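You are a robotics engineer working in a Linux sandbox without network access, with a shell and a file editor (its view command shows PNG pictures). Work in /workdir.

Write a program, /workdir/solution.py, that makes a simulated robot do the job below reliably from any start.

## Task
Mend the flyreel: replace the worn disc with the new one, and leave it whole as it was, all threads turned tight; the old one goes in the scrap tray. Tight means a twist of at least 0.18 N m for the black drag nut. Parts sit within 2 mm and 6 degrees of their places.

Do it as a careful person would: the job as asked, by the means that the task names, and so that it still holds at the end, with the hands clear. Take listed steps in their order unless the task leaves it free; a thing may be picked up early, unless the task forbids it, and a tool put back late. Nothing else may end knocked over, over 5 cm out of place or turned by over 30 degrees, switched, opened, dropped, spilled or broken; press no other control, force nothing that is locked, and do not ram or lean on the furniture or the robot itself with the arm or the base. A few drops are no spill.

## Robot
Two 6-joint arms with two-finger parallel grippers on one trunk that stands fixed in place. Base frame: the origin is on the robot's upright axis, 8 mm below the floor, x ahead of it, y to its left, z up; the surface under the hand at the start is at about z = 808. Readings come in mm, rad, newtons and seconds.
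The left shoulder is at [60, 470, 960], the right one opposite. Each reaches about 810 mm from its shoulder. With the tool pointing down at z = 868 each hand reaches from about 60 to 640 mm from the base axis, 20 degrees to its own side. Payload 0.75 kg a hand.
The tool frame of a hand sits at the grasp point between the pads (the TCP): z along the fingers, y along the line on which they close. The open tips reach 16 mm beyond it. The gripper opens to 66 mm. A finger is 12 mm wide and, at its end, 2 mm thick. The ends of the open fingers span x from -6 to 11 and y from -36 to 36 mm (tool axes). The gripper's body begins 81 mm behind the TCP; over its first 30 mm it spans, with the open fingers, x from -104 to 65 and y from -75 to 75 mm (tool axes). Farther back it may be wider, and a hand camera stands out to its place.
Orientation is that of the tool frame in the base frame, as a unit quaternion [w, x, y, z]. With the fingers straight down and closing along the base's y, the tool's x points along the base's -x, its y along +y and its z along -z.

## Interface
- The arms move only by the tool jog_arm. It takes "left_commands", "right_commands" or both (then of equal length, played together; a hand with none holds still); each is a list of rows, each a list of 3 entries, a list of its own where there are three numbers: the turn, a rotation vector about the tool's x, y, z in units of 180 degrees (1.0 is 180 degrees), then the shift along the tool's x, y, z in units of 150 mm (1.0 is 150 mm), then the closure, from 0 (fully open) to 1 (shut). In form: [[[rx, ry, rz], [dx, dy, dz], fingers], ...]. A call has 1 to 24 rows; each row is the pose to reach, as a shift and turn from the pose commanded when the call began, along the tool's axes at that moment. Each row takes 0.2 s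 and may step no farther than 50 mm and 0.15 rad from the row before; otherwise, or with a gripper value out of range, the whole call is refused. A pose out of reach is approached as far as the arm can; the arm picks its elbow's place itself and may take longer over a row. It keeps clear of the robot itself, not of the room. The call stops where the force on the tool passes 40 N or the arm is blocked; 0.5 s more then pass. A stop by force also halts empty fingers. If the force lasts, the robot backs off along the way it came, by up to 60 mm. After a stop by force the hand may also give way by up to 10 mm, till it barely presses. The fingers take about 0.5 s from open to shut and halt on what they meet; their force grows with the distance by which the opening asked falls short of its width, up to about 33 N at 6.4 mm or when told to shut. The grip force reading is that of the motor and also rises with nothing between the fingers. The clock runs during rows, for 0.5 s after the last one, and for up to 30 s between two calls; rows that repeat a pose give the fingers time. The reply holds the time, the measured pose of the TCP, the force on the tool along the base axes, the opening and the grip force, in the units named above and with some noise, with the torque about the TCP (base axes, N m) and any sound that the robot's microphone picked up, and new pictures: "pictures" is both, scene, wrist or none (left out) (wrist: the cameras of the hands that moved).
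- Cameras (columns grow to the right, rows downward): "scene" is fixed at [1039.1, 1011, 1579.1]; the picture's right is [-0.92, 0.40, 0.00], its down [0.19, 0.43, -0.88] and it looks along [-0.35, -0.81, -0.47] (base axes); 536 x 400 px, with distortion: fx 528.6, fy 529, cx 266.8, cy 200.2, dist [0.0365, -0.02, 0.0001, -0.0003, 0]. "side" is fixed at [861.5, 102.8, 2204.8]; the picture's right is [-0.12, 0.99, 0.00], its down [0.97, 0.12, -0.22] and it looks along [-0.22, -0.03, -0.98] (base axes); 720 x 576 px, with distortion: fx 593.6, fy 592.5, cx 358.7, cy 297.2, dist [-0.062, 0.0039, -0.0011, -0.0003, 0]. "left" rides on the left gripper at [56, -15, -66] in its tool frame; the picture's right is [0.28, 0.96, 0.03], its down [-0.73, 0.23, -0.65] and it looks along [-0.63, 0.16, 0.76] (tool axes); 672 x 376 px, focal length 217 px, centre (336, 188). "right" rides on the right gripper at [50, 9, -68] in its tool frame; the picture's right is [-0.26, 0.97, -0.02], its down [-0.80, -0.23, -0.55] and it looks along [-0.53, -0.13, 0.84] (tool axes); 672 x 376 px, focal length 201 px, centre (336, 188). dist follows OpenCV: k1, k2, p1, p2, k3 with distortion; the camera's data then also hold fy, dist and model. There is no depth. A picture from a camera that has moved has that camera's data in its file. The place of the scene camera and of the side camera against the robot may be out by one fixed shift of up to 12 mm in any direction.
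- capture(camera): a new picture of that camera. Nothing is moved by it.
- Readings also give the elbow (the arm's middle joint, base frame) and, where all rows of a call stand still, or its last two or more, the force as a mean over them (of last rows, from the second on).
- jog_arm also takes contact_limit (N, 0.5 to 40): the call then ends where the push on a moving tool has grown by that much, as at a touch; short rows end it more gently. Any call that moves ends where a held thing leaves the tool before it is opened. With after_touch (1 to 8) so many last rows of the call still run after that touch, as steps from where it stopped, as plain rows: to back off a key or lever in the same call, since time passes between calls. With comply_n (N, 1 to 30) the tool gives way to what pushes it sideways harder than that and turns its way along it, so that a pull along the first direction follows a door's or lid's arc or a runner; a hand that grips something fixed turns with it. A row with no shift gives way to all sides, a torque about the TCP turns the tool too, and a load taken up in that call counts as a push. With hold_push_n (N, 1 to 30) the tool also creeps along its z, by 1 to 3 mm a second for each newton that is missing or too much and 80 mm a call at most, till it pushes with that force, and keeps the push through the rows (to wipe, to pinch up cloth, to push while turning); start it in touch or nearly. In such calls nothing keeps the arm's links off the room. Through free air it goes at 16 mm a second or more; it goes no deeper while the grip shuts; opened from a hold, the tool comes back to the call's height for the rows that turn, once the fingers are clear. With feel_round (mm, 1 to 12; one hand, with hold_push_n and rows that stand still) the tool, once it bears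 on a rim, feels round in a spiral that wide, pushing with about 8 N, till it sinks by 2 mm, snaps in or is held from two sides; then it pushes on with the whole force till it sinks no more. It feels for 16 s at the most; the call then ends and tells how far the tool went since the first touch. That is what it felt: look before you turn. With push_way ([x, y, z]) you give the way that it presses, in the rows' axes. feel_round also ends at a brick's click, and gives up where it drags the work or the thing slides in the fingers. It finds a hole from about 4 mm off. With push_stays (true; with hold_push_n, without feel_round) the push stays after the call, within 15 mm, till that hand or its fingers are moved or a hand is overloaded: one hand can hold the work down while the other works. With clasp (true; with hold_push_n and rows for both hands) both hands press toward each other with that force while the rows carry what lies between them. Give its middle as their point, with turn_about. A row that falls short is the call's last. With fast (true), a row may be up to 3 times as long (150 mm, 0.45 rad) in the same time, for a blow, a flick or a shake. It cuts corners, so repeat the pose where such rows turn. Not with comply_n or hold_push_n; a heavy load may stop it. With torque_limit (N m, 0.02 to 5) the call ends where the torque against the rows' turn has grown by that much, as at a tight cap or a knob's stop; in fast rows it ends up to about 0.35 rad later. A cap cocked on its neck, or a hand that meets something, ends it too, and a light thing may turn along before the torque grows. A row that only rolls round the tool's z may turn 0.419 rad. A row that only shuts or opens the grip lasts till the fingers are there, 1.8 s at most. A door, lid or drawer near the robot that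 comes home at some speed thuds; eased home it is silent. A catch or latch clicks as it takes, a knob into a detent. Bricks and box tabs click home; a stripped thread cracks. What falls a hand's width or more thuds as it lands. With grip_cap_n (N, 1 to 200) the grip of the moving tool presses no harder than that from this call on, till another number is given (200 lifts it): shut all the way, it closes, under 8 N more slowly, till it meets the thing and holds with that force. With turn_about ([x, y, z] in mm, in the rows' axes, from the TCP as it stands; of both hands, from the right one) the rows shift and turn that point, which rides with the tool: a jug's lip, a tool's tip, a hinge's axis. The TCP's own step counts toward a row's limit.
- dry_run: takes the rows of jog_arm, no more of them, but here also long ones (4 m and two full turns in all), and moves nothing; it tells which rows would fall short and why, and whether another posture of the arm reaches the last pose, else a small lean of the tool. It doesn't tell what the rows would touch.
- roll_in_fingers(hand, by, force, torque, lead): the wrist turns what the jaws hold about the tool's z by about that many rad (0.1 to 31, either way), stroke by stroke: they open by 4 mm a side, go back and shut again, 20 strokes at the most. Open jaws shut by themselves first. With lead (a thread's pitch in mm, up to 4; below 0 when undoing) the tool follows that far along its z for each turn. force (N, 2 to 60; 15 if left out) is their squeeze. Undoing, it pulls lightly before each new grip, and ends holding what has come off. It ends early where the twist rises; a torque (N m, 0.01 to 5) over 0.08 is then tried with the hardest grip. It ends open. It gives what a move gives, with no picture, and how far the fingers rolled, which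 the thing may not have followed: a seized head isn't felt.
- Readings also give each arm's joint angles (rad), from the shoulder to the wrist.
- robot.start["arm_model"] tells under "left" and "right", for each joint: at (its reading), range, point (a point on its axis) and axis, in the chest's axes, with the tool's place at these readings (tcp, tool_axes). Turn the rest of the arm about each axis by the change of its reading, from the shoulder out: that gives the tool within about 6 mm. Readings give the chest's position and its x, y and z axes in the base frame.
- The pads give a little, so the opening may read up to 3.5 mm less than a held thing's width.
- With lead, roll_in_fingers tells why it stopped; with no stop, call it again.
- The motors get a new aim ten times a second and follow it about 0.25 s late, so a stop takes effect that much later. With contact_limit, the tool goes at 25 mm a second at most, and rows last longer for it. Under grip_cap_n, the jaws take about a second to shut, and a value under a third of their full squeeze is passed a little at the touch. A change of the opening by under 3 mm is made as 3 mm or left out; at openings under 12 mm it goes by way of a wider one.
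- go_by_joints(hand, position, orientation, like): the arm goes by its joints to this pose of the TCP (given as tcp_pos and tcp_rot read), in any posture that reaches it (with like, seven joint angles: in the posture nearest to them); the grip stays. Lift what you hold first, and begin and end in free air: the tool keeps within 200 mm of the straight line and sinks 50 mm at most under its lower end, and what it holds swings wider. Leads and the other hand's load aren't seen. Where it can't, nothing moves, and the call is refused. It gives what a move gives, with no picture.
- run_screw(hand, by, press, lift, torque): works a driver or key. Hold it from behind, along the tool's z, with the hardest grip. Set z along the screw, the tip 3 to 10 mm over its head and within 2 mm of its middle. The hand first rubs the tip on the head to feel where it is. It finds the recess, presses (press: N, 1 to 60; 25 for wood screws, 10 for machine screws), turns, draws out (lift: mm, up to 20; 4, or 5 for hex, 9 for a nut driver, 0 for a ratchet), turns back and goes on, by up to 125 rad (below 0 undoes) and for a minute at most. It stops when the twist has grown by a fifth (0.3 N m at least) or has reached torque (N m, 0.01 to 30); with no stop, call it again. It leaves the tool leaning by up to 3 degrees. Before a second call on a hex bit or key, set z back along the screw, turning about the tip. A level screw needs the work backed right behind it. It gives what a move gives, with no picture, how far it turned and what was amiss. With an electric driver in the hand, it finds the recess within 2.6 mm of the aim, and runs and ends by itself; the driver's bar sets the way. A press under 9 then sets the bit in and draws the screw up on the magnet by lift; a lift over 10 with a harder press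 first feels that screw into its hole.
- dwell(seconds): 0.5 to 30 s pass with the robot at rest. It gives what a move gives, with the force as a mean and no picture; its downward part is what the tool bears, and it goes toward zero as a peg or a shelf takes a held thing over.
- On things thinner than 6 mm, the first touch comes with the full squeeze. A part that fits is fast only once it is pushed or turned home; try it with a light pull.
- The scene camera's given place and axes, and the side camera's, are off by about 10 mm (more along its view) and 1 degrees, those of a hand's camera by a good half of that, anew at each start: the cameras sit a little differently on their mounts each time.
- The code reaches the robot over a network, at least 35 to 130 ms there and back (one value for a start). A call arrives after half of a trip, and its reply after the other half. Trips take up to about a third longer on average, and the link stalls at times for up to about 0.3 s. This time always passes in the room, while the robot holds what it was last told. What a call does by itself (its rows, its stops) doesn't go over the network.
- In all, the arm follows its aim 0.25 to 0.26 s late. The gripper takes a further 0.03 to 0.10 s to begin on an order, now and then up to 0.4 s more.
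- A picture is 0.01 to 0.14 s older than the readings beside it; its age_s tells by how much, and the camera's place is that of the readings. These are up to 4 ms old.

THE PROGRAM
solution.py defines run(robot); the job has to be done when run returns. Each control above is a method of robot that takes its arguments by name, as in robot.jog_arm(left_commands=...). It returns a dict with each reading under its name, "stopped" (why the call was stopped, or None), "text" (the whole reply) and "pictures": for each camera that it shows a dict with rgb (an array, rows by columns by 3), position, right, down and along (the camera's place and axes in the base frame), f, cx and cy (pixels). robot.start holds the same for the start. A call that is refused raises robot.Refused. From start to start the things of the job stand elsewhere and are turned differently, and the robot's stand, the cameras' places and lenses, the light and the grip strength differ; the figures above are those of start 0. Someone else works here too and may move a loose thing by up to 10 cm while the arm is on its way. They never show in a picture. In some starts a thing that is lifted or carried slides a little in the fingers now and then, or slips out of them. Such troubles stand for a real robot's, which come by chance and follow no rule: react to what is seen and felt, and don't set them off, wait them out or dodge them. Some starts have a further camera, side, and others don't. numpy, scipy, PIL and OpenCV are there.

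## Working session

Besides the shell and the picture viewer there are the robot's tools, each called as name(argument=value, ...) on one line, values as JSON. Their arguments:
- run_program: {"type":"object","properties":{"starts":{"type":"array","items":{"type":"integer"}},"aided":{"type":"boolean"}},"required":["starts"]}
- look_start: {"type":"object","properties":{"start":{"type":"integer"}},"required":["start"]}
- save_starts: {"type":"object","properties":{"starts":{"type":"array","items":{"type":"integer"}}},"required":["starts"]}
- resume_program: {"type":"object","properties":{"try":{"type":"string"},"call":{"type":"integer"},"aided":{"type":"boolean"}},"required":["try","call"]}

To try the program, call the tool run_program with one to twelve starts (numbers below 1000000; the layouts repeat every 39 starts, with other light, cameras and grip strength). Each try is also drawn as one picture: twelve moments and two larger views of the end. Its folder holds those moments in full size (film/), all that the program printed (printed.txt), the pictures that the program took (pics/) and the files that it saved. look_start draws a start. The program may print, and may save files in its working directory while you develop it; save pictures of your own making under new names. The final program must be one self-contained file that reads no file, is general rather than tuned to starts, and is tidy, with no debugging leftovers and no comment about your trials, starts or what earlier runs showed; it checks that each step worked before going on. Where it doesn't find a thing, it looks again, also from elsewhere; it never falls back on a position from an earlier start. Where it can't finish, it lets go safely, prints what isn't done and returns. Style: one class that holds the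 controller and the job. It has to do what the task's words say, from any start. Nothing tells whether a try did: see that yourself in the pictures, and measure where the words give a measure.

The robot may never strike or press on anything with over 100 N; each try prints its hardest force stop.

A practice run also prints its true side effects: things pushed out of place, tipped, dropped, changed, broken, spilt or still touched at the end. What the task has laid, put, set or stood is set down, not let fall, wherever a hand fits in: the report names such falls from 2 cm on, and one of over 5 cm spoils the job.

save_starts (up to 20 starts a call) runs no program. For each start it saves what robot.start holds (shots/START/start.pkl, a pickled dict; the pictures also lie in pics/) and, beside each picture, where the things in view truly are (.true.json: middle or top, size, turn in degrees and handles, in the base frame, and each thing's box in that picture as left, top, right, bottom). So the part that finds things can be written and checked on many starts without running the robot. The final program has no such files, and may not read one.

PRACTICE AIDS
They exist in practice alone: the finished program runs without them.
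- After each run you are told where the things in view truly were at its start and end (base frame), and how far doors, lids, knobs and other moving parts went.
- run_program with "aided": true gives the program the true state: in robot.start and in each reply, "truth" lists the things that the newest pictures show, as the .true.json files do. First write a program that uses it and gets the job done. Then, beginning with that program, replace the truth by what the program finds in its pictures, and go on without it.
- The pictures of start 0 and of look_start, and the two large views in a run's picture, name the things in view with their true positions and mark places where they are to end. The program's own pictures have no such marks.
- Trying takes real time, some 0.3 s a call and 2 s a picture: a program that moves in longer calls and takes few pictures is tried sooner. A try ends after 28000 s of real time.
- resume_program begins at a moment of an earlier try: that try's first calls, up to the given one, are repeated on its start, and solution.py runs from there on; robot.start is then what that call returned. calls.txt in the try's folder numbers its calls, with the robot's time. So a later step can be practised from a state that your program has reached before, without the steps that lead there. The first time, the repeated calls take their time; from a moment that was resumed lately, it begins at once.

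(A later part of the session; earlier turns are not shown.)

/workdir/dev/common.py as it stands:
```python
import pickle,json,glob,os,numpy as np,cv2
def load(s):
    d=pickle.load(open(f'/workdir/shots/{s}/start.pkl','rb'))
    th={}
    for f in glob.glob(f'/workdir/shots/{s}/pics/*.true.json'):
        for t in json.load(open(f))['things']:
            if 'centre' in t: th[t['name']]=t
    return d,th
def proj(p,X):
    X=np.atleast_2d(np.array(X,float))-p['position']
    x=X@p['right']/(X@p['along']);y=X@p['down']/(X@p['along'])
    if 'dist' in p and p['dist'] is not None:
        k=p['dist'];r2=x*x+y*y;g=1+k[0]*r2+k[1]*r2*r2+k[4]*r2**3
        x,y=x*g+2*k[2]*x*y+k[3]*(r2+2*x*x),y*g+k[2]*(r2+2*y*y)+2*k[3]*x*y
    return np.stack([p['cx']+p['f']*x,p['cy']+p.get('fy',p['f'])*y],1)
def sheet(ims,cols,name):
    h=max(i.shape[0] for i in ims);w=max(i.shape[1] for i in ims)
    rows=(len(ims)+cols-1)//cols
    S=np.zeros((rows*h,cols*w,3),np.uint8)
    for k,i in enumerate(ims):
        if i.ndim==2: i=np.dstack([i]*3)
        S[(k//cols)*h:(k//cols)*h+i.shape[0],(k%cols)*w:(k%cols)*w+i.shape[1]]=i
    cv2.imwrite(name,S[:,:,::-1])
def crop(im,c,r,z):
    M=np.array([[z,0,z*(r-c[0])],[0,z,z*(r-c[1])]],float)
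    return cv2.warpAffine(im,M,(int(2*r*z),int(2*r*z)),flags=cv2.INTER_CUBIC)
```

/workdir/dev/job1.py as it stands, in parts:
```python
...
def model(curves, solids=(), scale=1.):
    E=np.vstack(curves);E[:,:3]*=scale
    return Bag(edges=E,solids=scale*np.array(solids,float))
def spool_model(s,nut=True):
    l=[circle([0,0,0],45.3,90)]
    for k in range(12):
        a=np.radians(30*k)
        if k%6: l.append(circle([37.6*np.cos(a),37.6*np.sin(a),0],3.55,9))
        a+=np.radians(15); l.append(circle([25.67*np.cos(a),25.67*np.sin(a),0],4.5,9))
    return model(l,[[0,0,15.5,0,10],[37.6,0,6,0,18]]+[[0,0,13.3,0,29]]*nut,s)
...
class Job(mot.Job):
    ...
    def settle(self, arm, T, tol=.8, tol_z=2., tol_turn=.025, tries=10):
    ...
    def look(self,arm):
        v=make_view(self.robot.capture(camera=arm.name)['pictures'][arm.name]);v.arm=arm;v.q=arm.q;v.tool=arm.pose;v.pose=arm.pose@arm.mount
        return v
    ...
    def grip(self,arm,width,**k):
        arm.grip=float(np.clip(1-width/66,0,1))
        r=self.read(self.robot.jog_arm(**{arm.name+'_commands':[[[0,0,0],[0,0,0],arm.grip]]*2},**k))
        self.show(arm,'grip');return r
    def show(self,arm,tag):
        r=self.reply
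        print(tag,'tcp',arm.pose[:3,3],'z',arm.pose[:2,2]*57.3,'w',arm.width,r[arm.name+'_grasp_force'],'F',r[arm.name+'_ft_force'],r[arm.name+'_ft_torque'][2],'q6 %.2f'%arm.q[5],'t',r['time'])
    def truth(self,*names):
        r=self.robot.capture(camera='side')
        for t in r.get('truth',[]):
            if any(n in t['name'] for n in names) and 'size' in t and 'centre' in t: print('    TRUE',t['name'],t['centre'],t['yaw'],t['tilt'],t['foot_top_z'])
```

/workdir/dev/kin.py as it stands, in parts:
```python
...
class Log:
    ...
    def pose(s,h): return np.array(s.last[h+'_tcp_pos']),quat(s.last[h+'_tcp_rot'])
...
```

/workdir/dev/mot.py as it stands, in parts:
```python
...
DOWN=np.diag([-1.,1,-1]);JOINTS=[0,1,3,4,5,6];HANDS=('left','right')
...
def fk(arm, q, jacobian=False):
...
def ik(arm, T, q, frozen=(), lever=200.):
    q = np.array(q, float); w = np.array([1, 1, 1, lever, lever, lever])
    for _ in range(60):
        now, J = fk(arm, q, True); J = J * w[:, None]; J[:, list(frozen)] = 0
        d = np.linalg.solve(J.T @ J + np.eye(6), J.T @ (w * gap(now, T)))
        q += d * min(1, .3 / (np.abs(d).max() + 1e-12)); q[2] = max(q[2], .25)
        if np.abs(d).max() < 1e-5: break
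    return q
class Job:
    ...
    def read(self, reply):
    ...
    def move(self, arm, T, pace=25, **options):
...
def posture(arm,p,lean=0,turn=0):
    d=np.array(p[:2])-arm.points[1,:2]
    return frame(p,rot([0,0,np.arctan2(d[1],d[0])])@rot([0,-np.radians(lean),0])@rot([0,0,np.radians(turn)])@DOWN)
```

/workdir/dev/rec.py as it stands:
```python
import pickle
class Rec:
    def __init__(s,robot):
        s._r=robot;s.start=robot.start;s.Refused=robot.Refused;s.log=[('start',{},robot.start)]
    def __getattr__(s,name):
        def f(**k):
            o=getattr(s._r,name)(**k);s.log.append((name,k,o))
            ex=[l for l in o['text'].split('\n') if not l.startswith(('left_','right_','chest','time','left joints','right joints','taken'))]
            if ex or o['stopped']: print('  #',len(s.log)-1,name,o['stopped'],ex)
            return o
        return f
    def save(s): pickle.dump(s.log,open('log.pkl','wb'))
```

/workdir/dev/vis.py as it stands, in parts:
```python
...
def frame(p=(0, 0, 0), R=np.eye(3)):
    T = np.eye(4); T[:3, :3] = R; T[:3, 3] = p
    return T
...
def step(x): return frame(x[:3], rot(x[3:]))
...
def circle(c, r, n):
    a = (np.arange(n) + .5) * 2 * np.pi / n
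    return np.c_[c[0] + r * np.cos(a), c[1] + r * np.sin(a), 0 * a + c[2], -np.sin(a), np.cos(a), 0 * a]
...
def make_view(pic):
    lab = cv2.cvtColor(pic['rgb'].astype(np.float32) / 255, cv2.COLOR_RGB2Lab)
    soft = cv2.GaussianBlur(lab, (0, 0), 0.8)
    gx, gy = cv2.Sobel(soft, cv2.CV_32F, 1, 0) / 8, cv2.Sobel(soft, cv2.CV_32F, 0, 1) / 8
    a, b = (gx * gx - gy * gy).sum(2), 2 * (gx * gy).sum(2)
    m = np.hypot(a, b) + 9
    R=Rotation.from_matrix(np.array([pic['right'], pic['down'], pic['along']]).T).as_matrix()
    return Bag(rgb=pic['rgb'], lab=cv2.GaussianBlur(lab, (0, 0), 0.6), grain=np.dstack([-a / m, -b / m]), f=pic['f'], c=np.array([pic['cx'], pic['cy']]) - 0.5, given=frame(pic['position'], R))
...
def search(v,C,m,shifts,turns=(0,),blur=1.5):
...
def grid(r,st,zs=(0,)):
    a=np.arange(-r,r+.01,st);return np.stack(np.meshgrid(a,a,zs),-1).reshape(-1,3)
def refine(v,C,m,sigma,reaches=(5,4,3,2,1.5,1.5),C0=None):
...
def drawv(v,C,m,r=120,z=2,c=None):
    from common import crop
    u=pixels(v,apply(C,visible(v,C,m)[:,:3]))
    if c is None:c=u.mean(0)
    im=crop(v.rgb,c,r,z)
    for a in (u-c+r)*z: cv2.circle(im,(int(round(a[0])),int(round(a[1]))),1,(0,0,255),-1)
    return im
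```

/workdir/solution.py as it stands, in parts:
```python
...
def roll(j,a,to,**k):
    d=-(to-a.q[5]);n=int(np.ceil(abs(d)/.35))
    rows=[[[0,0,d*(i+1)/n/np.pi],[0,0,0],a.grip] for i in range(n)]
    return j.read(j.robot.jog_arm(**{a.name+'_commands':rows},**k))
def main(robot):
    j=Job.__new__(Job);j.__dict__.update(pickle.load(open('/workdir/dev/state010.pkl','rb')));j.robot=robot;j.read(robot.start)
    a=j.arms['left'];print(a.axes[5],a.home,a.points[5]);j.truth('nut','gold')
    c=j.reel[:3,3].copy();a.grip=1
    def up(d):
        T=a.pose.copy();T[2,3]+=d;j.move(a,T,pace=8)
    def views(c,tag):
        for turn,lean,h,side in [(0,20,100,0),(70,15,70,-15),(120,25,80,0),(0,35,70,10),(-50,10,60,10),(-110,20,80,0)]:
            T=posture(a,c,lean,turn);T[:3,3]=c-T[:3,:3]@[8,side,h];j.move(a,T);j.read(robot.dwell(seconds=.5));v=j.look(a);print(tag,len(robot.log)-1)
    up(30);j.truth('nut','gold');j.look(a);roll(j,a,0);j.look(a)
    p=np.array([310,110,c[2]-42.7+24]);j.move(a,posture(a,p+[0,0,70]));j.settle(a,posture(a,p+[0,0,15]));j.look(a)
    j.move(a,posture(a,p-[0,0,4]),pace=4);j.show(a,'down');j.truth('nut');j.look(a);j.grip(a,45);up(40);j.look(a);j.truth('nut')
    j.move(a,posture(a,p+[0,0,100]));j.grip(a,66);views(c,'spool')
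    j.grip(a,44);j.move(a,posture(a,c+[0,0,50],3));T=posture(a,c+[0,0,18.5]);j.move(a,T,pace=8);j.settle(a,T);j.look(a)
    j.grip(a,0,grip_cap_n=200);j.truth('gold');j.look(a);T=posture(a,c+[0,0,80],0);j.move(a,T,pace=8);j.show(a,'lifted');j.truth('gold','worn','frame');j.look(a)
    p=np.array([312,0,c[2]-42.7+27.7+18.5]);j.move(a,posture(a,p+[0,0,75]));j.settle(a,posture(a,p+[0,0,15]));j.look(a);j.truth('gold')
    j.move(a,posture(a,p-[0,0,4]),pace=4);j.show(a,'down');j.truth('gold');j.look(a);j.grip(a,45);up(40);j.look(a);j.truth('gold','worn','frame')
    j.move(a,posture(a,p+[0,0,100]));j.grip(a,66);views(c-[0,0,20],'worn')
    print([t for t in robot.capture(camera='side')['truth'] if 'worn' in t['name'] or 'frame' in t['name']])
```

```bash
cd /workdir; cat > dev/e.py <<'E'
import sys;sys.path.insert(0,'/workdir/dev')
import pickle,job1
from job1 import *
np.set_printoptions(suppress=True,linewidth=250,precision=1)
j=Job.__new__(Job);j.__dict__.update(pickle.load(open('/workdir/dev/state010.pkl','rb')));a=j.arms['left']
print(a.points,a.axes,a.at,a.play*1000)
l=pickle.load(open('runs/010_start0/log.pkl','rb'))[:31]+pickle.load(open('runs/012_start0/log.pkl','rb'))[1:69]+pickle.load(open('runs/015_start0/log.pkl','rb'))[1:]
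j.read(l[0][2]);C=fk(a,a.q);out=[]
for i,(n,k,r) in enumerate(l):
    if n not in('jog_arm','dwell'):continue
    j.read(r)
    if 'left_commands' in k:
        row=k['left_commands'][-1];C=C@step(np.r_[np.array(row[1])*150,np.array(row[0])*np.pi])
    qc=ik(a,C,a.q);T,J=fk(a,a.q,True);tau=J.T@np.r_[np.array(r['left_ft_force'])/1000,r['left_ft_torque']]
    out.append((i,n,a.q,qc,tau))
    if i<75: print(i,n[0],len(k.get('left_commands',[])),np.round((qc-a.q)*1000).astype(int),np.round(tau*100).astype(int),np.round((a.q-out[-2][2])*1000).astype(int) if len(out)>1 else '')
pickle.dump(out,open('dev/t.pkl','wb'))
E
python dev/e.py
```

```text
[[  59.9  470.1  911.7]
 [  59.9  470.1  959.7]
 [ 143.   365.2 1234.7]
 [ 267.2  208.5 1228. ]
 [ 329.3  130.2 1224.6]
 [ 328.   131.7 1119.9]] [[ 0.   0.  -1. ]
 [ 0.8  0.6  0. ]
 [ 0.8  0.6  0. ]
 [-0.6  0.8  0. ]
 [ 0.8  0.6 -0. ]
 [ 0.  -0.   1. ]] [0.9 0.3 1.3 0.  1.6 0.9] [ 2.  11.9  9.1  2.   2.   2. ]
1 j 0 [0 0 0 0 0 0] [20 15 52 11 17 -1] 
2 j 10 [-3  8  0  3  0 -7] [  41 -123    5   -2   60   -8] [ -34  187   35    0 -593 -894]
3 j 4 [  2 -20  10   4  -8   3] [ -32  -40 -405  -16 -266   -6] [ 20 -28  40  40 -33  30]
4 j 4 [ -3  10 -12  -4   1   1] [-18 108 404   6 243   9] [-20  25 -27 -31  31 -38]
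5 j 4 [  5 -23  13   2  -7   4] [  45   22 -368   10 -257   -2] [ 17 -22  27  34 -33  37]
6 j 4 [-2  5 -5 -5 -4  2] [ 37 123 445  25 269  10] [-18  26 -32 -32  37 -38]
7 d 0 [-2  5 -5 -5 -4  2] [ 40 119 387  24 228   8] [0 0 0 0 0 0]
9 j 11 [-3  8 -5  2 -4  5] [ 20 106 381  -3 231  -1] [ -50   59  -16    7   56 1025]
10 d 0 [-3  8 -5  3 -4  4] [-10 192 435 -15 239  -5] [0 0 0 0 0 1]
12 j 8 [  3 -21  11  -4  -9   3] [ -28   31 -359    8 -235    8] [  22  -84  176    0 -253  742]
13 d 0 [  3 -21  11  -3  -9   2] [ -52   -5 -412   -2 -259    4] [ 1  0  0 -1  0  0]
15 j 18 [  3 -18   2   3  -5   0] [  2 229  35 -12 -45  -7] [   92   -18    69   -88  -148 -1573]
16 d 0 [  3 -18   2   3  -5   0] [ 39 231  69   1 -28  -6] [0 0 0 0 0 0]
18 j 10 [ 2  6 -6 -5  0 -2] [-26 204 474   2 309   4] [ -42  227 -511   63  620 -949]
19 d 0 [ 3  4 -5 -4 -3 -1] [  9 123 427  17 303   5] [ 0  1 -2 -1  3 -1]
21 j 9 [ -5 -22  12   5  -6  -7] [  11    3 -368   -7 -259   -3] [  -5 -168  315  -10 -310 -874]
22 d 0 [ -5 -22  12   5  -6  -3] [  48   10 -322    5 -239   -4] [ 0  0  0  0  0 -4]
24 j 18 [-3  5 -2  1 -8  9] [ 42 209 475   1 361  -6] [ -22  309 -546   18  494 1712]
25 j 1 [ 2  6 -5 -5 -3  2] [-12 219 493   8 384   3] [  0  30 -43  -1  38  13]
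26 j 4 [  3  -6  15  -2 -13  -2] [-19 244 507   8 415   2] [  0  96 -89  -6  59  -6]
27 j 1 [ 3 -6 14  4 -4  0] [  17 -285 -329   -4 -190    2] [ 0  0  2  3 -3 -3]
28 j 1 [ 3 -6 16  4 -8  7] [ -44 -146 -139  -27  -66   -4] [ 0  0 -2  2 12  0]
30 j 2 [ 3 -6 16  4 -8 -1] [ -64 -375 -454  -19 -277   -1] [0 0 0 0 0 7]
32 j 2 [ 3 -6 14  3 -8 -1] [ -44 -205 -300  -14 -204   -1] [0 0 2 0 0 0]
33 j 9 [ 3 -7 15  1 -9 -5] [ -19 -100 -159   -8 -110    3] [    0     0     0     2    -2 -2880]
34 j 1 [ 4 -8  6 -7 -5  1] [-62 139 189 -11 124   4] [ 0  0 -2  0  7 -5]
35 j 1 [ 3 -8 10 -3 -5  3] [-22 -52 -85   1 -55   1] [  2   0 -14  -7   6   3]
37 j 2 [  2  -9  12  -1 -11   3] [ -3  73 229  -1 212  -1] [ 1  1 -2 -2  6  1]
38 j 16 [ 0 -9 14 -4 -6  9] [ -29 -226 -229    7 -110   -5] [   2    0   -2    3   -5 5591]
41 j 2 [-1 -9 14 -3 -5  3] [ -13 -129 -203  -10 -155   -1] [ 0  0  0 -1 -1  7]
42 j 16 [ -1 -10  19   1  -8  -6] [ 16 -64 -55  17 -27  -1] [    0     1    -5    -4     3 -5591]
43 j 1 [  0 -10  18  -1  -5   1] [ -9 -21   3   6   7  -1] [ 0  0  1 -3  2 -7]
44 j 1 [  0 -10  17  -3 -10   4] [33 30 89  0 73 -3] [-1  0  2  0  9  2]
45 j 1 [  0 -11  21  -4 -22   3] [ -4 296 501   8 390   3] [ 0  0 -4  0  4  5]
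46 j 1 [  0 -11  21  -3  -8  -2] [ 34 -35  35  10  61   3] [  0   0   0  -2 -17   0]
47 j 1 [ 0 -9  8 -1  5 -2] [ -25  -51 -104  -21  -97    1] [ 0 -1 12  3  0  0]
48 j 1 [ -4 -11   7   2  -5  -2] [ 39 243 371   5 267   0] [-2  1 -4  4 15 -3]
49 j 1 [ -5 -11   8   5 -11  -2] [ 54 229 412  24 336   0] [-1  0 -4  0 -3 -1]
50 j 1 [ -3 -10  17   5 -14   1] [  3 -39  63 -14 102  -5] [-1  0 -9  2  0  1]
51 j 1 [ 0 -8  4  1  4 -4] [  16  -78 -145    2 -120    0] [  0  -1  36   5 -20   0]
52 j 1 [  0 -10  -3  -3   3   1] [ 14 315 408  14 268   0] [  0   2 -31  -2  16  -6]
54 j 2 [ -1 -10   8  -1  -7   1] [ 12 145 445  22 416  -1] [  2   0 -11  -2  10   0]
55 j 16 [ -1 -14  20  -3 -14   6] [ 43 293 401  27 284  -3] [   0    4  -12    2    7 5594]
58 j 2 [ -1 -14  21  -2 -16  -1] [ 14 273 424  16 317  -4] [0 0 0 0 1 7]
59 j 17 [ -1 -14   7   0  -8  -3] [ 34 150 211   1 147   0] [    0    -1    13    -3    -8 -5599]
61 j 2 [ -1 -13  12  -2  -4   1] [ -11 -445 -581   -4 -388    5] [ 0 -1 -4  2 -4 -3]
62 j 17 [  0 -12  13  -3  -9   8] [31  9 58  6 51 -3] [  -1   -1   -1    2    5 5594]
65 j 2 [  0 -12  13  -1  -9   1] [-42  43  12   0 -18   1] [ 0  0  0 -2  0  7]
66 j 16 [  0 -12  15   0  -9  -8] [-15 -84 -83 -23 -42  -4] [    0     0    -2    -1     0 -5591]
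67 j 1 [  0 -11  40   0 -15   1] [  -2 -180 -155   -6  -77    4] [ 0  0  0  5  2 -9]
68 j 1 [  0 -11  30  -4 -16   5] [ -18 -243 -234    2 -110    1] [ 0 -1 17 -2 -1  7]
69 j 1 [  0 -12  16  -3 -17   2] [ 32 287 445  11 330  -2] [ 0  0 -7 -2 -1  4]
71 j 2 [  0 -10  21  -1 -12   2] [ 44 -17 142  17 162   0] [ 1 -2 -5 -2 -6  0]
72 j 16 [  0  -9  21  -1 -14  11] [ 13  80 368  -6 367  -2] [  -1   -1    0    0    2 5580]
```

```bash
cd /workdir; tail -3 runs/015_start0/calls.txt; cat >> dev/job1.py <<'E'
def disc_model(s):
    return model([circle([0,0,3.5],30.9,70),circle([0,0,3.5],16.1,40),circle([0,0,16],9.7,30)],[[0,0,9.8,0,16]],s)
def frame_model(s):
    return model([circle([0,0,-25.7],49.1,90),circle([0,0,-25.7],47.1,60),circle([0,0,20.5],2.07,10)],[],s)
E
python - <<'E'
s=open('solution.py').read()
i=s.index("    c=j.reel")
s=s[:i]+'''    a.grip=1-36/66;c=j.reel[:3,3].copy();D=j.reel@frame([0,0,-32.7])
    def see(D,m,r=6,tilt=.005):
        v=j.look(a);_,C=search(v,inv(v.pose)@D,m,grid(r,1,(-2,0,2)));f=refine(v,C,m,[5,5,3,tilt,tilt,.01],(3,2,2,1.5));N=v.pose@f.C
        print('see',f.share,N[:3,3],'tilt',N[:2,2]*57.3,'in tool',(inv(a.pose)@N)[:3,3]);return N
    j.move(a,posture(a,c+[0,0,70]));j.settle(a,posture(a,c+[0,0,45]),2,4);D=see(D,disc_model(1))
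    j.settle(a,posture(a,D[:3,3]+[0,0,3.5+15.5+2.5]));D=see(D,disc_model(1));j.grip(a,0);D=see(D,disc_model(1));j.truth('worn','frame')
    T0=a.pose.copy();c=D[:3,3].copy();H=inv(T0)@D
    def slide(T,dz,st=10):
        while abs(T[2,3]+dz-a.pose[2,3])>2.5:
            N=T.copy();z=a.pose[2,3];N[2,3]=z+np.clip(T[2,3]+dz-z,-st,st);j.move(a,N,pace=5);print('   ',a.pose[:3,3]-T0[:3,3],j.reply['left_ft_force'])
            if abs(a.pose[2,3]-z)<1.5: 
                print('stuck');return False
        return True
    for off in [(0,0),(1.5,0),(0,-1.5),(0,2.5),(-2.5,0),(2.5,2.5)]:
        slide(T0,62);j.truth('worn','frame');T=frame([*off,0])@T0;j.settle(a,frame([0,0,60])@T,.6,3,tries=5);see(a.pose@H,disc_model(1),3,.05)
        print('OFFSET',off);slide(T,0);j.truth('worn','frame');see(a.pose@H,disc_model(1),3,.05)
        if a.pose[2,3]<T0[2,3]+5: j.settle(a,T0,tries=4)
'''
open('solution.py','w').write(s)
E
```

```text
187 235.5 s dwell
188 235.5 s capture
189 235.7 s capture
```

resume_program(try="015_start0", call=187, aided=true)

```text
start 0: the program ran to its end; ended at 388 s after 168 calls; force stops 0; side effects: fly disc worn is still touched; picture: runs/017_start0/film.png
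truly, at the start (base frame, mm): new disc middle [408.0, -153.0, 817.0], turned -52.0 degrees; gold fly spool middle [427.0, 38.0, 846.0], turned -2.0 degrees; black drag nut middle [427.0, 38.0, 872.0], turned -47.0 degrees; scrap tray top [395.0, 160.0, 812.0], turned -93.0 degrees; scrap tray middle [395.0, 160.0, 820.0], turned -93.0 degrees; fly reel frame middle [434.0, 38.0, 843.0], turned 178.0 degrees; pliers middle [576.0, 136.0, 816.0], turned -95.0 degrees; sponge middle [611.0, -90.0, 825.0]; reel clicker button middle [693.0, -19.0, 1028.0], slid to -0.0 (shut 0.0, open 12.0); marker pen middle [552.0, -389.0, 818.0], turned -88.0 degrees; driver battery middle [679.0, -337.0, 839.0], turned -97.0 degrees
truly, at the end (base frame, mm): new disc middle [408.0, -153.0, 817.0], turned -52.0 degrees; gold fly spool middle [310.0, 1.0, 832.0], turned -14.0 degrees; black drag nut middle [306.0, 113.0, 817.0], turned -125.0 degrees; worn disc middle [428.0, 41.0, 826.0], turned 177.0 degrees; scrap tray top [398.0, 162.0, 812.0], turned -92.0 degrees; fly reel frame middle [435.0, 40.0, 843.0], turned 176.0 degrees; scrap tray middle [398.0, 162.0, 820.0], turned -92.0 degrees; pliers middle [576.0, 136.0, 816.0], turned -95.0 degrees; sponge middle [611.0, -90.0, 825.0]; reel clicker button middle [693.0, -19.0, 1028.0], slid to -0.0 (shut 0.0, open 12.0); star reel clamp middle [785.0, 68.0, 916.0], turned to 0.0 degrees (shut 0.0, open 90.0); wing reel clamp middle [779.0, -107.0, 908.0], turned to 0.0 degrees (shut 0.0, open 90.0); marker pen middle [552.0, -389.0, 818.0], turned -88.0 degrees; reel spool middle [790.0, -23.0, 985.0], turned to 0.0 degrees (shut 0.0, open 360.0); big game fishing reel middle [807.0, -23.0, 985.0], turned -92.0 degrees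; brass hose clip middle [832.0, 127.0, 825.0], turned -55.0 degrees
truly, parts that move: reel clicker button slides from 0 (shut) to 12 (open) mm: -0 at the start, -0 to -0 on the way, -0 at the end; star reel clamp turns from 0 (shut) to 90 (open) degrees: 0 at the start, 0 to 0 on the way, 0 at the end; reel spool turns from 0 (shut) to 360 (open) degrees: 0 at the start, 0 to 0 on the way, 0 at the end; wing reel clamp turns from 0 (shut) to 90 (open) degrees: 0 at the start, 0 to 0 on the way, 0 at the end; power switch turns from 0 (shut) to 48 (open) degrees: -0 at the start, -0 to -0 on the way, -0 at the end
```

```bash
cd /workdir; cat $(ls -d runs/* | tail -1)/out.txt | tail -n +7
```

```text
settle 4 [-0.9  0.6 -3.3  0.   0.2 -0.1]
see 0.8571428571428571 [428.2  38.4 816.7] tilt [-0.   0.1] in tool [ 3.  -0.5 81.5]
settle 6 [ 0.4 -0.6 -0.2 -0.4  0.3 -0.2]
see 0.6923076923076923 [429.1  38.4 817.8] tilt [-0.   0.1] in tool [-1.4  0.5 20.6]
grip tcp [427.3  38.5 838.4] z [0.3 0.4] w 19.6 32.8 F [-6.6, 6.7, 3.4] 0.02 q6 0.08 t 253.2
see 0.47692307692307695 [428.6  37.2 817.8] tilt [-0.2  0.1] in tool [-1.9  0.  20.6]
    TRUE worn disc [426.0, 39.0, 826.0] 176.0 0 [818.0, 834.0]
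    TRUE fly reel frame [433.0, 38.0, 843.0] 177.0 0 [814.0, 871.0]
    [ 0.6 -0.3  7.2] [-2.3, 2.2, -7.1]
    [ 1.5 -1.2 18.3] [15.0, -17.3, -2.9]
    [-0.   0.6 26.9] [8.2, -10.1, -5.1]
    [-1.   1.7 36.3] [-11.8, 13.6, -2.8]
    [ 0.6 -0.6 48. ] [-1.7, 2.5, -4.7]
    [ 0.2  0.7 54.7] [4.2, -4.1, -5.3]
    [-0.1  0.7 60.1] [-9.1, 10.8, -3.9]
    TRUE worn disc [425.0, 39.0, 887.0] 176.0 0 [878.0, 895.0]
    TRUE fly reel frame [432.0, 39.0, 843.0] 177.0 0 [814.0, 871.0]
settle 4 [-0.7  1.8 -1.7  0.3  0.   0. ]
see 0.6 [429.5  35.2 879.4] tilt [-0.5  0.5] in tool [-2.1  0.  20.7]
OFFSET (0, 0)
    [-2.   1.8 51.5] [16.3, -18.7, 0.1]
    [-0.1  0.3 40.6] [4.0, -4.3, 4.2]
    [ 0.1 -0.3 32. ] [-4.3, 5.2, 1.2]
    [ 0.6 -0.7 24.7] [2.6, -4.0, 3.4]
    [-0.7  0.2 14.6] [0.3, -1.3, 3.6]
    [-0.1 -0.5  4.2] [2.7, -2.7, 3.5]
    [-0.5 -0.3  0.1] [0.1, -0.1, 4.2]
    TRUE worn disc [425.0, 38.0, 826.0] 176.0 0 [818.0, 834.0]
    TRUE fly reel frame [432.0, 38.0, 843.0] 178.0 0 [814.0, 871.0]
see 0.46153846153846156 [428.2  36.9 817.8] tilt [-0.4  0.1] in tool [-2.   0.1 20.7]
settle 0 [ 0.5  0.3 -0.1 -0.  -0.1  0.1]
    [ 0.1 -0.6  6.1] [7.8, -9.5, -4.7]
    [-0.6  1.  15.1] [1.5, -1.1, -6.4]
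    [ 0.1  0.4 25.9] [0.9, -1.3, -6.4]
    [ 0.9  0.6 35. ] [1.8, -1.1, -6.7]
    [ 0.8 -1.8 49.5] [15.0, -19.1, -0.7]
    [-1.9  1.5 54.7] [0.7, -0.4, -6.1]
    [ 0.7 -0.5 67.7] [-14.8, 17.6, -3.9]
    [-0.3  0.1 61.9] [14.0, -16.3, 1.3]
    TRUE worn disc [425.0, 39.0, 888.0] 176.0 0 [879.0, 896.0]
    TRUE fly reel frame [432.0, 38.0, 843.0] 178.0 0 [814.0, 871.0]
settle 4 [ 1.1 -0.4 -0.6  0.2 -0.2  0.1]
see 0.5769230769230769 [429.1  37.5 878.4] tilt [-0.4  0.3] in tool [-2.   0.1 20.7]
OFFSET (1.5, 0)
    [ 2.4 -0.7 52.6] [3.4, -3.2, 4.0]
    [ 1.8 -0.  41.8] [0.9, -0.5, 3.9]
    [ 0.5  1.  31.8] [2.2, -2.2, 4.2]
    [ 1.   0.4 22.3] [1.8, -2.5, 4.9]
    [ 1.9 -0.8 12.1] [2.7, -3.3, 3.9]
    [ 1.7 -0.5  2.4] [2.4, -3.5, 3.5]
    TRUE worn disc [427.0, 38.0, 829.0] 176.0 0 [820.0, 837.0]
    TRUE fly reel frame [435.0, 38.0, 843.0] 178.0 0 [814.0, 871.0]
see 0.46923076923076923 [430.4  36.7 820.2] tilt [-0.5  0.1] in tool [-1.9  0.1 20.5]
settle 3 [-0.5 -0.2  0.2  0.  -0.2 -0.3]
    [-0.   0.3  4.1] [0.6, -0.9, -6.1]
    [ 0.5 -1.3 15.6] [6.8, -7.9, -3.9]
    [-0.  -2.9 27.8] [10.9, -14.1, -2.9]
    [-2.9  1.9 35.4] [3.3, -3.9, -6.0]
    [-0.2 -0.1 49. ] [-14.3, 16.3, -2.6]
    [ 0.7 -0.  56.6] [2.5, -3.3, -6.1]
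    [ 0.9  1.1 59.9] [0.4, -0.4, -5.9]
    TRUE worn disc [426.0, 40.0, 887.0] 176.0 0 [878.0, 895.0]
    TRUE fly reel frame [432.0, 39.0, 843.0] 178.0 0 [814.0, 871.0]
settle 4 [-1.2  0.2 -2.   0.6  0.4 -0.2]
see 0.6076923076923076 [430.2  35.3 879.8] tilt [-1.4  0.8] in tool [-2.1  0.1 20.6]
OFFSET (0, -1.5)
    [-1.5 -1.8 52.9] [-3.0, 4.1, 1.7]
    [ 0.  -1.8 45.4] [2.6, -2.7, 3.7]
    [-0.3 -1.8 34.2] [0.1, 0.3, 3.0]
    [-0.8 -1.8 25. ] [3.9, -3.2, 3.6]
    [-0.2 -2.  15.4] [1.4, -1.9, 4.3]
    [ 1.1 -2.2  6.1] [2.3, -3.1, 3.3]
    [ 0. -1. -0.] [0.5, -0.3, 3.6]
    TRUE worn disc [426.0, 38.0, 826.0] 176.0 0 [818.0, 835.0]
    TRUE fly reel frame [433.0, 37.0, 843.0] 179.0 0 [814.0, 871.0]
see 0.46153846153846156 [428.7  36.4 818. ] tilt [-0.9 -0. ] in tool [-2.   0.1 20.4]
settle 3 [ 0.4  0.   0.1 -0.2 -0.2 -0.5]
    [-0.7  1.   5.2] [0.6, -1.7, -7.1]
    [-1.1  2.1 10.3] [7.3, -9.1, -6.2]
    [ 1.8 -1.5 23.6] [0.2, -0.6, -5.9]
    [ 2.1 -1.7 39.9] [14.8, -17.2, -2.1]
    [-1.8  2.3 49.6] [-13.2, 15.1, -3.0]
    [ 1.1 -0.6 60. ] [-14.3, 17.0, -3.9]
    TRUE worn disc [426.0, 38.0, 886.0] 176.0 0 [878.0, 894.0]
    TRUE fly reel frame [432.0, 40.0, 843.0] 177.0 0 [814.0, 871.0]
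settle 2 [-0.1 -0.4 -0.6 -1.2 -0.5  0.1]
see 0.5846153846153846 [428.7  40.4 878.5] tilt [-0.5 -0.7] in tool [-2.1  0.1 20.4]
OFFSET (0, 2.5)
    [-1.7  3.7 45.6] [16.7, -19.8, -0.1]
    [-0.5  1.6 37.6] [4.0, -4.0, 2.5]
    [ 0.6  2.1 29.6] [0.2, -2.8, 4.6]
    [-0.1  3.4 20. ] [3.4, -2.5, 4.9]
    [ 0.3  2.9 10.1] [3.2, -2.7, 3.6]
    [-0.   2.6  0.1] [2.9, -4.2, 6.1]
    TRUE worn disc [426.0, 41.0, 826.0] 176.0 0 [818.0, 835.0]
    TRUE fly reel frame [433.0, 41.0, 843.0] 175.0 0 [814.0, 871.0]
see 0.46923076923076923 [428.7  39.9 818. ] tilt [-0.5  0.1] in tool [-1.9  0.1 20.5]
settle 3 [-1.4 -1.3  0.2  0.7 -0.1 -0.4]
    [-0.5 -2.9  8.6] [-2.2, 3.7, -5.0]
    [-1.  -0.9 14.8] [5.3, -5.8, -4.8]
    [-0.6 -0.1 24.6] [3.6, -5.6, -5.6]
    [-1.3  0.9 32.6] [0.8, -1.4, -6.5]
    [ 0.3 -1.  46.1] [-1.6, 1.8, -6.0]
    [ 0.1  0.1 54.3] [-0.2, -0.3, -6.1]
    [ 0.3 -0.2 62. ] [0.2, -0.1, -6.1]
    TRUE worn disc [426.0, 38.0, 889.0] 176.0 1 [880.0, 897.0]
    TRUE fly reel frame [432.0, 39.0, 843.0] 178.0 0 [814.0, 871.0]
settle 4 [ 1.6 -0.5  1.7 -0.2 -0.5  0.2]
see 0.5846153846153846 [424.5  37.8 876.2] tilt [-0.2 -0.5] in tool [-2.   0.1 20.5]
OFFSET (-2.5, 0)
    [-2.8 -0.3 49.1] [4.0, -4.8, 3.6]
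    [-3.  -0.5 41.6] [2.9, -3.1, 3.4]
    [-2.7  0.1 30.4] [1.2, -3.2, 3.9]
    [-3.   0.6 20.8] [-8.2, 9.6, 0.7]
    [-2.3  0.  11.8] [1.5, -2.7, 4.4]
    [-2.4 -0.6  1. ] [2.2, -2.9, 4.8]
    TRUE worn disc [423.0, 38.0, 827.0] 176.0 0 [819.0, 836.0]
    TRUE fly reel frame [430.0, 38.0, 843.0] 178.0 0 [814.0, 871.0]
see 0.47692307692307695 [426.4  36.6 818.9] tilt [-0.9 -0.1] in tool [-2.   0.2 20.5]
settle 3 [ 1.4  1.1 -0.3  0.1  0.8  0.1]
    [2.4 1.6 7.3] [-10.7, 11.0, -2.4]
    [ 2.1  1.8 14.8] [0.9, 0.4, -6.0]
    [ 1.2  0.7 25.1] [1.2, -0.8, -7.7]
    [ 0.  -0.  36.8] [7.4, -7.5, -4.5]
    [-1.1 -0.8 48.5] [-12.7, 14.8, -2.4]
    [-1.5 -1.8 60.9] [-13.2, 16.8, -2.9]
    TRUE worn disc [424.0, 37.0, 888.0] 176.0 0 [879.0, 896.0]
    TRUE fly reel frame [432.0, 38.0, 843.0] 177.0 0 [814.0, 871.0]
settle 4 [ 0.4  0.2 -1.1 -0.6 -0.2  0.2]
see 0.5846153846153846 [430.9  39.7 878.9] tilt [-0.4 -0.9] in tool [-2.   0.1 20.5]
OFFSET (2.5, 2.5)
    [ 0.7  2.6 51.4] [12.6, -15.9, 1.7]
    [ 1.1  2.7 40. ] [2.1, -3.8, 2.5]
    [ 2.6  2.6 31.4] [0.5, -1.3, 4.0]
    [ 3.1  2.3 21.3] [0.5, -1.8, 3.6]
    [ 3.   2.2 12.2] [2.4, -4.6, 3.4]
    [2.4 2.5 1.7] [1.2, -3.8, 2.9]
    TRUE worn disc [428.0, 41.0, 828.0] 176.0 0 [820.0, 836.0]
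    TRUE fly reel frame [435.0, 41.0, 843.0] 176.0 0 [814.0, 871.0]
see 0.5076923076923077 [431.2  39.7 819.5] tilt [-0.6 -0.1] in tool [-2.   0.1 20.5]
settle 3 [-1.9 -2.5 -0.1  0.3  0.  -0.6]
```

```bash
cd /workdir; tail -2 runs/017_start0/calls.txt; cat >> dev/job1.py <<'E'
def nut_model(s):
    return model([circle([0,0,18],13.05,50),circle([0,0,0],13.5,50)],[[0,0,13.3,0,17.5]],s)
E
python - <<'E'
s=open('solution.py').read()
i=s.index("    j.move(a,posture(a,c+[0,0,70]))")
s=s[:i]+'''    def up(d,pace=8):
        T=a.pose.copy();T[2,3]+=d;j.move(a,T,pace=pace)
    j.grip(a,44);up(70);D=see(D,disc_model(1));c[:2]=D[:2,3]
    S=frame([312,-1,c[2]-15],rot([0,0,np.radians(-14)]));m=spool_model(1,0)
    j.move(a,posture(a,S[:3,3]+[0,0,80]));j.settle(a,posture(a,S[:3,3]+[0,0,45]),3,5);S=see(S,m);j.settle(a,posture(a,S[:3,3]+[0,0,18]),1.2);S=see(S,m);j.grip(a,0);S=see(S,m);H=inv(a.pose)@S;up(85)
    def over(p,H):
        T=posture(a,p);T[:3,3]-=T[:3,:3]@H[:3,3];return T
    j.move(a,over(c+[0,0,70],H))
    for off in [(2.5,0),(-2.5,-2),(0,0)]:
        j.settle(a,over(c+[*off,56],H),.8,3,tries=5);j.truth('gold','frame');see(a.pose@H,m,3,.05)
        j.move(a,over(c+[*off,-3],H),pace=5);j.show(a,'down');j.truth('gold','frame');S=see(a.pose@H,m,3,.05)
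        if off!=(0,0): j.move(a,over(c+[0,0,60],H),pace=6)
    j.grip(a,42);up(60);S=see(S,m);c=S[:3,3].copy()
    N=frame([308.5,111.5,c[2]-42.7]);m=nut_model(1)
    j.move(a,posture(a,N[:3,3]+[0,0,110]));j.settle(a,posture(a,N[:3,3]+[0,0,55]),3,5);N=see(N,m);j.settle(a,posture(a,N[:3,3]+[0,0,22]),1.2);N=see(N,m);j.grip(a,0);N=see(N,m);H=inv(a.pose)@N;up(85)
    j.move(a,over(c+[0,0,40],H))
    for off in [(1.5,0),(-2,-1.5),(0,3),(0,0)]:
        j.settle(a,over(c+[*off,27],H),.8,3,tries=5);j.truth('nut','gold');see(a.pose@H,m,3,.05)
        j.move(a,over(c+[*off,8],H),pace=3);j.show(a,'down');j.truth('nut','gold');see(a.pose@H,m,3,.05)
        if off!=(0,0): j.move(a,over(c+[0,0,30],H),pace=6)
    for i in range(8):
        j.grip(a,38);roll(j,a,2.8)
        T=a.pose.copy();T[:3,3]=c+[0,0,36-.6*i];x=T[:3,0];T[:3,:3]=rot([0,0,np.arctan2(-x[1],-x[0])])@DOWN
        j.settle(a,T,1.5,2.5);j.grip(a,0,grip_cap_n=8)
        roll(j,a,-2.8,torque_limit=.15);j.show(a,'rolled');j.truth('nut','gold')
        if j.reply['stopped']: break
'''
open('solution.py','w').write(s)
E
```

```text
354 387.2 s jog_arm
355 388.1 s jog_arm
```

resume_program(try="017_start0", call=355, aided=true)

```text
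start 0: the program ran to its end; ended at 489 s after 98 calls; force stops 0; side effects: fly nut on the floor; the hand isn't clear of fly spool; picture: runs/018_start0/film.png
truly, at the start (base frame, mm): new disc middle [408.0, -153.0, 817.0], turned -52.0 degrees; gold fly spool middle [427.0, 38.0, 846.0], turned -2.0 degrees; black drag nut middle [427.0, 38.0, 872.0], turned -47.0 degrees; scrap tray top [395.0, 160.0, 812.0], turned -93.0 degrees; scrap tray middle [395.0, 160.0, 820.0], turned -93.0 degrees; fly reel frame middle [434.0, 38.0, 843.0], turned 178.0 degrees; pliers middle [576.0, 136.0, 816.0], turned -95.0 degrees; sponge middle [611.0, -90.0, 825.0]; reel clicker button middle [693.0, -19.0, 1028.0], slid to -0.0 (shut 0.0, open 12.0); marker pen middle [552.0, -389.0, 818.0], turned -88.0 degrees; driver battery middle [679.0, -337.0, 839.0], turned -97.0 degrees
truly, at the end (base frame, mm): new disc middle [408.0, -153.0, 817.0], turned -52.0 degrees; gold fly spool middle [425.0, 36.0, 846.0], turned -2.0 degrees; black drag nut middle [212.0, 139.0, 17.0], turned -174.0 degrees; scrap tray top [401.0, 162.0, 812.0], turned -91.0 degrees; fly reel frame middle [432.0, 36.0, 843.0], turned -180.0 degrees; scrap tray middle [401.0, 162.0, 820.0], turned -91.0 degrees; pliers middle [576.0, 136.0, 816.0], turned -95.0 degrees; sponge middle [611.0, -90.0, 825.0]; reel clicker button middle [693.0, -19.0, 1028.0], slid to -0.0 (shut 0.0, open 12.0); star reel clamp middle [785.0, 68.0, 916.0], turned to 0.0 degrees (shut 0.0, open 90.0); wing reel clamp middle [779.0, -107.0, 908.0], turned to 0.0 degrees (shut 0.0, open 90.0); reel spool middle [790.0, -23.0, 985.0], turned to 0.0 degrees (shut 0.0, open 360.0); big game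 fishing reel middle [807.0, -23.0, 985.0], turned -92.0 degrees; marker pen middle [552.0, -389.0, 818.0], turned -88.0 degrees; brass hose clip middle [832.0, 127.0, 825.0], turned -55.0 degrees; power switch middle [590.0, -508.0, 899.0], turned to -0.0 degrees (shut 0.0, open 48.0)
truly, parts that move: reel clicker button slides from 0 (shut) to 12 (open) mm: -0 at the start, -0 to -0 on the way, -0 at the end; star reel clamp turns from 0 (shut) to 90 (open) degrees: 0 at the start, 0 to 0 on the way, 0 at the end; reel spool turns from 0 (shut) to 360 (open) degrees: 0 at the start, 0 to 0 on the way, 0 at the end; wing reel clamp turns from 0 (shut) to 90 (open) degrees: 0 at the start, 0 to 0 on the way, 0 at the end; power switch turns from 0 (shut) to 48 (open) degrees: -0 at the start, -0 to -0 on the way, -0 at the end
```

```bash
cd /workdir; cat $(ls -d runs/* | tail -1)/out.txt | tail -n +7
```

```text
grip tcp [430.1  41.7 838.4] z [0.5 0.4] w 43.2 0.1 F [-9.7, 14.7, 3.9] 0.01 q6 0.09 t 389.4
see 0.8428571428571429 [426.5  36.  816.6] tilt [-0.   0.2] in tool [-6.4  2.  81.3]
settle 0 [-0.6 -1.5 -3.3  0.3  0.2  0.1]
see 0.8333333333333334 [312.6  -0.3 836. ] tilt [-0.  -0.1] in tool [-0.5 -0.4 47.2]
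settle 0 [-0.3 -0.2  0.3  0.4  0.2 -0.1]
see 0.6836363636363636 [312.7  -0.2 835.7] tilt [ 0. -0.] in tool [ 0.3 -0.2 18. ]
grip tcp [311.9   0.  853.3] z [-0.1 -0.1] w 29.6 32.9 F [2.6, -6.4, 7.3] 0.0 q6 0.09 t 397.7
see 0.6290909090909091 [311.9   0.2 835.7] tilt [ 0.1 -0. ] in tool [ 0.1  0.1 17.6]
settle 3 [-0.1  0.5 -1.8  0.4  0.4 -0. ]
    TRUE gold fly spool [426.0, 37.0, 904.0] -2.0 1 [880.0, 928.0]
    TRUE fly reel frame [431.0, 37.0, 843.0] 178.0 0 [814.0, 871.0]
see 0.6290909090909091 [429.3  35.4 907.7] tilt [-0.5  0.5] in tool [ 0.1  0.2 17.6]
down tcp [426.9  36.7 867.2] z [ 0.2 -0.1] w 29.6 33.3 F [-1.3, 0.5, 3.4] 0.0 q6 0.08 t 409.1
    TRUE gold fly spool [424.0, 38.0, 846.0] -2.0 0 [823.0, 870.0]
    TRUE fly reel frame [431.0, 38.0, 843.0] 178.0 0 [814.0, 871.0]
see 0.6072727272727273 [426.9  36.9 849.7] tilt [-0.   0.1] in tool [ 0.2  0.1 17.5]
settle 4 [ 0.5  0.9  2.  -0.7 -0.4 -0.2]
    TRUE gold fly spool [420.0, 35.0, 900.0] -2.0 1 [876.0, 924.0]
    TRUE fly reel frame [431.0, 38.0, 843.0] 178.0 0 [814.0, 871.0]
see 0.610909090909091 [423.5  33.3 903.8] tilt [ 0.4 -0.7] in tool [ 0.1  0.2 17.7]
down tcp [427.2  34.9 868.2] z [0.4 0.1] w 29.6 33.3 F [2.6, -1.9, 3.1] 0.02 q6 0.08 t 419.7
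    TRUE gold fly spool [424.0, 37.0, 847.0] -2.0 0 [824.0, 871.0]
    TRUE fly reel frame [431.0, 37.0, 843.0] 179.0 0 [814.0, 871.0]
see 0.6218181818181818 [427.3  35.2 850.8] tilt [-0.4 -0.3] in tool [ 0.2  0.1 17.5]
settle 1 [ 0.8 -0.   2.6 -0.2 -0.4  0. ]
    TRUE gold fly spool [422.0, 37.0, 900.0] -2.0 0 [877.0, 924.0]
    TRUE fly reel frame [430.0, 37.0, 843.0] 179.0 0 [814.0, 871.0]
see 0.5963636363636363 [425.7  36.1 903.3] tilt [ 0.4 -0.2] in tool [ 0.1  0.2 17.6]
down tcp [428.   34.4 870.2] z [ 0.5 -0.5] w 29.6 33.0 F [1.5, -3.4, 3.5] 0.03 q6 0.09 t 426.7
    TRUE gold fly spool [425.0, 36.0, 849.0] -1.0 0 [825.0, 873.0]
    TRUE fly reel frame [432.0, 36.0, 843.0] 180.0 0 [814.0, 871.0]
see 0.6290909090909091 [428.1  34.5 852.7] tilt [-0.   0.2] in tool [ 0.2  0.1 17.5]
grip tcp [427.9  34.3 869.9] z [ 0.4 -0.6] w 42.4 0.0 F [-1.9, 0.2, 3.8] 0.01 q6 0.09 t 428.1
see 0.9154929577464789 [428.   34.5 849.1] tilt [ 0. -0.] in tool [-0.8  0.1 75.1]
settle 0 [ 1.5 -0.8 -2.2  0.2  0.3 -0.2]
see 0.6351351351351351 [312.2 109.4 802.7] tilt [-0. -0.] in tool [-5.   2.4 60.9]
settle 1 [ 0.9  0.6  0.5  0.  -0.   0.3]
see 0.4594594594594595 [312.4 108.7 803.3] tilt [ 0. -0.] in tool [-0.7  0.9 20.9]
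grip tcp [310.6 109.  823.8] z [ 0.  -0.1] w 24.8 33.0 F [-0.9, -1.6, 6.6] -0.01 q6 0.08 t 437.8
see 0.40540540540540543 [312.1 108.6 802.7] tilt [ 0. -0.] in tool [-1.1  1.  21.1]
settle 1 [ 0.2 -0.4  0.8 -0.2 -0.2 -0. ]
    TRUE gold fly spool [425.0, 36.0, 846.0] -1.0 0 [823.0, 869.0]
    TRUE black drag nut [423.0, 39.0, 890.0] -119.0 0 [881.0, 899.0]
see 0.28378378378378377 [432.3  32.4 871.1] tilt [-0.4 -0.1] in tool [-5.1  1.7 25.3]
down tcp [427.9  35.3 886.4] z [ 0.4 -0.3] w 24.8 33.7 F [6.1, -5.8, 14.2] -0.04 q6 0.08 t 446.5
    TRUE gold fly spool [425.0, 36.0, 846.0] -1.0 0 [823.0, 869.0]
    TRUE black drag nut [423.0, 39.0, 880.0] -120.0 1 [871.0, 889.0]
see 0.35135135135135137 [425.3  36.9 869.3] tilt [2.4 1.4] in tool [ 3.  -0.9 17. ]
settle 1 [-0.4  0.2  1.4 -0.5 -0.3 -0.2]
    TRUE gold fly spool [425.0, 36.0, 846.0] -1.0 0 [823.0, 869.0]
    TRUE black drag nut [420.0, 37.0, 890.0] -120.0 1 [880.0, 899.0]
see 0.36486486486486486 [429.7  30.2 870.1] tilt [-0.1 -1.8] in tool [-5.4  1.8 25.7]
down tcp [423.7  33.8 886.3] z [ 0.3 -0.6] w 24.8 32.6 F [12.9, -14.0, 7.4] 0.04 q6 0.08 t 450.8
    TRUE gold fly spool [425.0, 35.0, 846.0] -1.0 0 [823.0, 869.0]
    TRUE black drag nut [419.0, 37.0, 880.0] -120.0 1 [871.0, 890.0]
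see 0.3783783783783784 [425.1  33.9 865.9] tilt [-1.3 -0.1] in tool [-0.5  1.1 20.4]
settle 4 [ 1.3 -1.1  0.5 -0.5 -1.  -0.1]
    TRUE gold fly spool [425.0, 35.0, 846.0] -1.0 0 [823.0, 869.0]
    TRUE black drag nut [420.0, 43.0, 891.0] -119.0 1 [881.0, 900.0]
see 0.2972972972972973 [429.7  36.1 871.4] tilt [-0.2 -0.5] in tool [-5.4  1.8 25.2]
down tcp [427.1  36.  886.2] z [ 0.3 -0.6] w 24.8 33.1 F [13.2, -14.5, 5.9] 0.05 q6 0.08 t 458.5
    TRUE gold fly spool [425.0, 35.0, 846.0] -1.0 0 [823.0, 869.0]
    TRUE black drag nut [422.0, 39.0, 880.0] -120.0 1 [871.0, 890.0]
see 0.3918918918918919 [425.6  36.6 868.1] tilt [0.6 3.3] in tool [ 1.6 -0.7 18.1]
settle 0 [-0.  -0.2  1.1 -0.2  0.1 -0. ]
    TRUE gold fly spool [425.0, 35.0, 846.0] -1.0 0 [823.0, 869.0]
    TRUE black drag nut [422.0, 38.0, 890.0] -120.0 0 [881.0, 899.0]
see 0.37333333333333335 [431.4  31.9 870.2] tilt [-0.9 -2.9] in tool [-5.5  1.7 25.9]
down tcp [426.9  33.  886.5] z [ 0.4 -0.3] w 24.8 33.0 F [6.8, -7.6, 16.6] -0.01 q6 0.09 t 462.0
    TRUE gold fly spool [425.0, 35.0, 846.0] -1.0 0 [823.0, 869.0]
    TRUE black drag nut [422.0, 37.0, 880.0] -119.0 1 [871.0, 889.0]
see 0.36486486486486486 [425.6  34.8 869. ] tilt [-0.5  0.9] in tool [ 2.4  0.1 17.4]
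grip tcp [425.8  33.9 875.5] z [-0.   0.1] w 37.6 0.2 F [-3.8, 2.6, 1.7] 0.01 q6 0.08 t 463.4
  # 86 jog_arm None ['heard: thud']
settle 1 [ 1.   0.4  0.6 -0.3 -0.1 -0. ]
grip tcp [427.8  35.4 882.5] z [-0.3  0.1] w 5.2 8.0 F [15.7, -19.0, -0.8] -0.02 q6 2.79 t 471.1
rolled tcp [427.6  36.9 882.8] z [-0.3  0.2] w 4.8 7.5 F [-2.0, 3.6, 0.5] 0.03 q6 -2.79 t 474.9
    TRUE gold fly spool [427.0, 37.0, 846.0] -4.0 0 [823.0, 869.0]
    TRUE black drag nut [212.0, 139.0, 17.0] -174.0 180 [8.0, 26.0]
grip tcp [427.3  37.6 883.2] z [-0.4  0.4] w 38.0 0.0 F [-4.6, 5.5, -4.2] 0.04 q6 -2.80 t 476.2
settle 2 [ 0.3 -0.5  0.3  0.3 -0.3 -0.2]
grip tcp [426.9  35.9 882.9] z [-0.6 -0.1] w 5.2 7.8 F [-6.3, 7.3, -0.9] 0.0 q6 2.80 t 485.2
  # 97 jog_arm stopped in row 14 (left hand): the held thing left the tool; the commanded pose is now the measured one ['stopped in row 14 (left hand): the held thing left the tool; the commanded pose is now the measured one']
rolled tcp [428.6  33.4 886.5] z [ 0.1 -0.7] w 0.0 26.0 F [8.3, -9.6, 2.3] -0.01 q6 -1.75 t 488.8
    TRUE gold fly spool [425.0, 36.0, 846.0] -2.0 0 [823.0, 869.0]
    TRUE black drag nut [212.0, 139.0, 17.0] -174.0 180 [8.0, 26.0]
```

```bash
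cd /workdir; cat > dev/f.py <<'E'
import sys;sys.path.insert(0,'/workdir/dev')
import pickle,job1
from job1 import *
from common import *
j=Job.__new__(Job);j.__dict__.update(pickle.load(open('/workdir/dev/state010.pkl','rb')));a=j.arms['left']
l=pickle.load(open('runs/018_start0/log.pkl','rb'));vs=[]
for i,(n,k,r) in enumerate(l):
    if 'left_tcp_pos' in r: j.read(r)
    if n=='capture' and k['camera']=='left':
        v=make_view(r['pictures']['left']);v.pose=a.pose@a.mount;v.tool=a.pose;vs.append(v)
print(len(vs))
N=frame([308.8,111.5,807.6]);m=nut_model(1);o=[]
for v in vs[11:14]: o.append(drawv(v,inv(v.pose)@N,m,50,5))
H=inv(vs[13].tool)@N
for v in vs[14:17]: o.append(drawv(v,inv(v.pose)@v.tool@H,m,50,5))
sheet([(255*(i/255)**.6).astype(np.uint8) for i in o],3,'v/a.png')
E
python dev/f.py
```

```text
22
```

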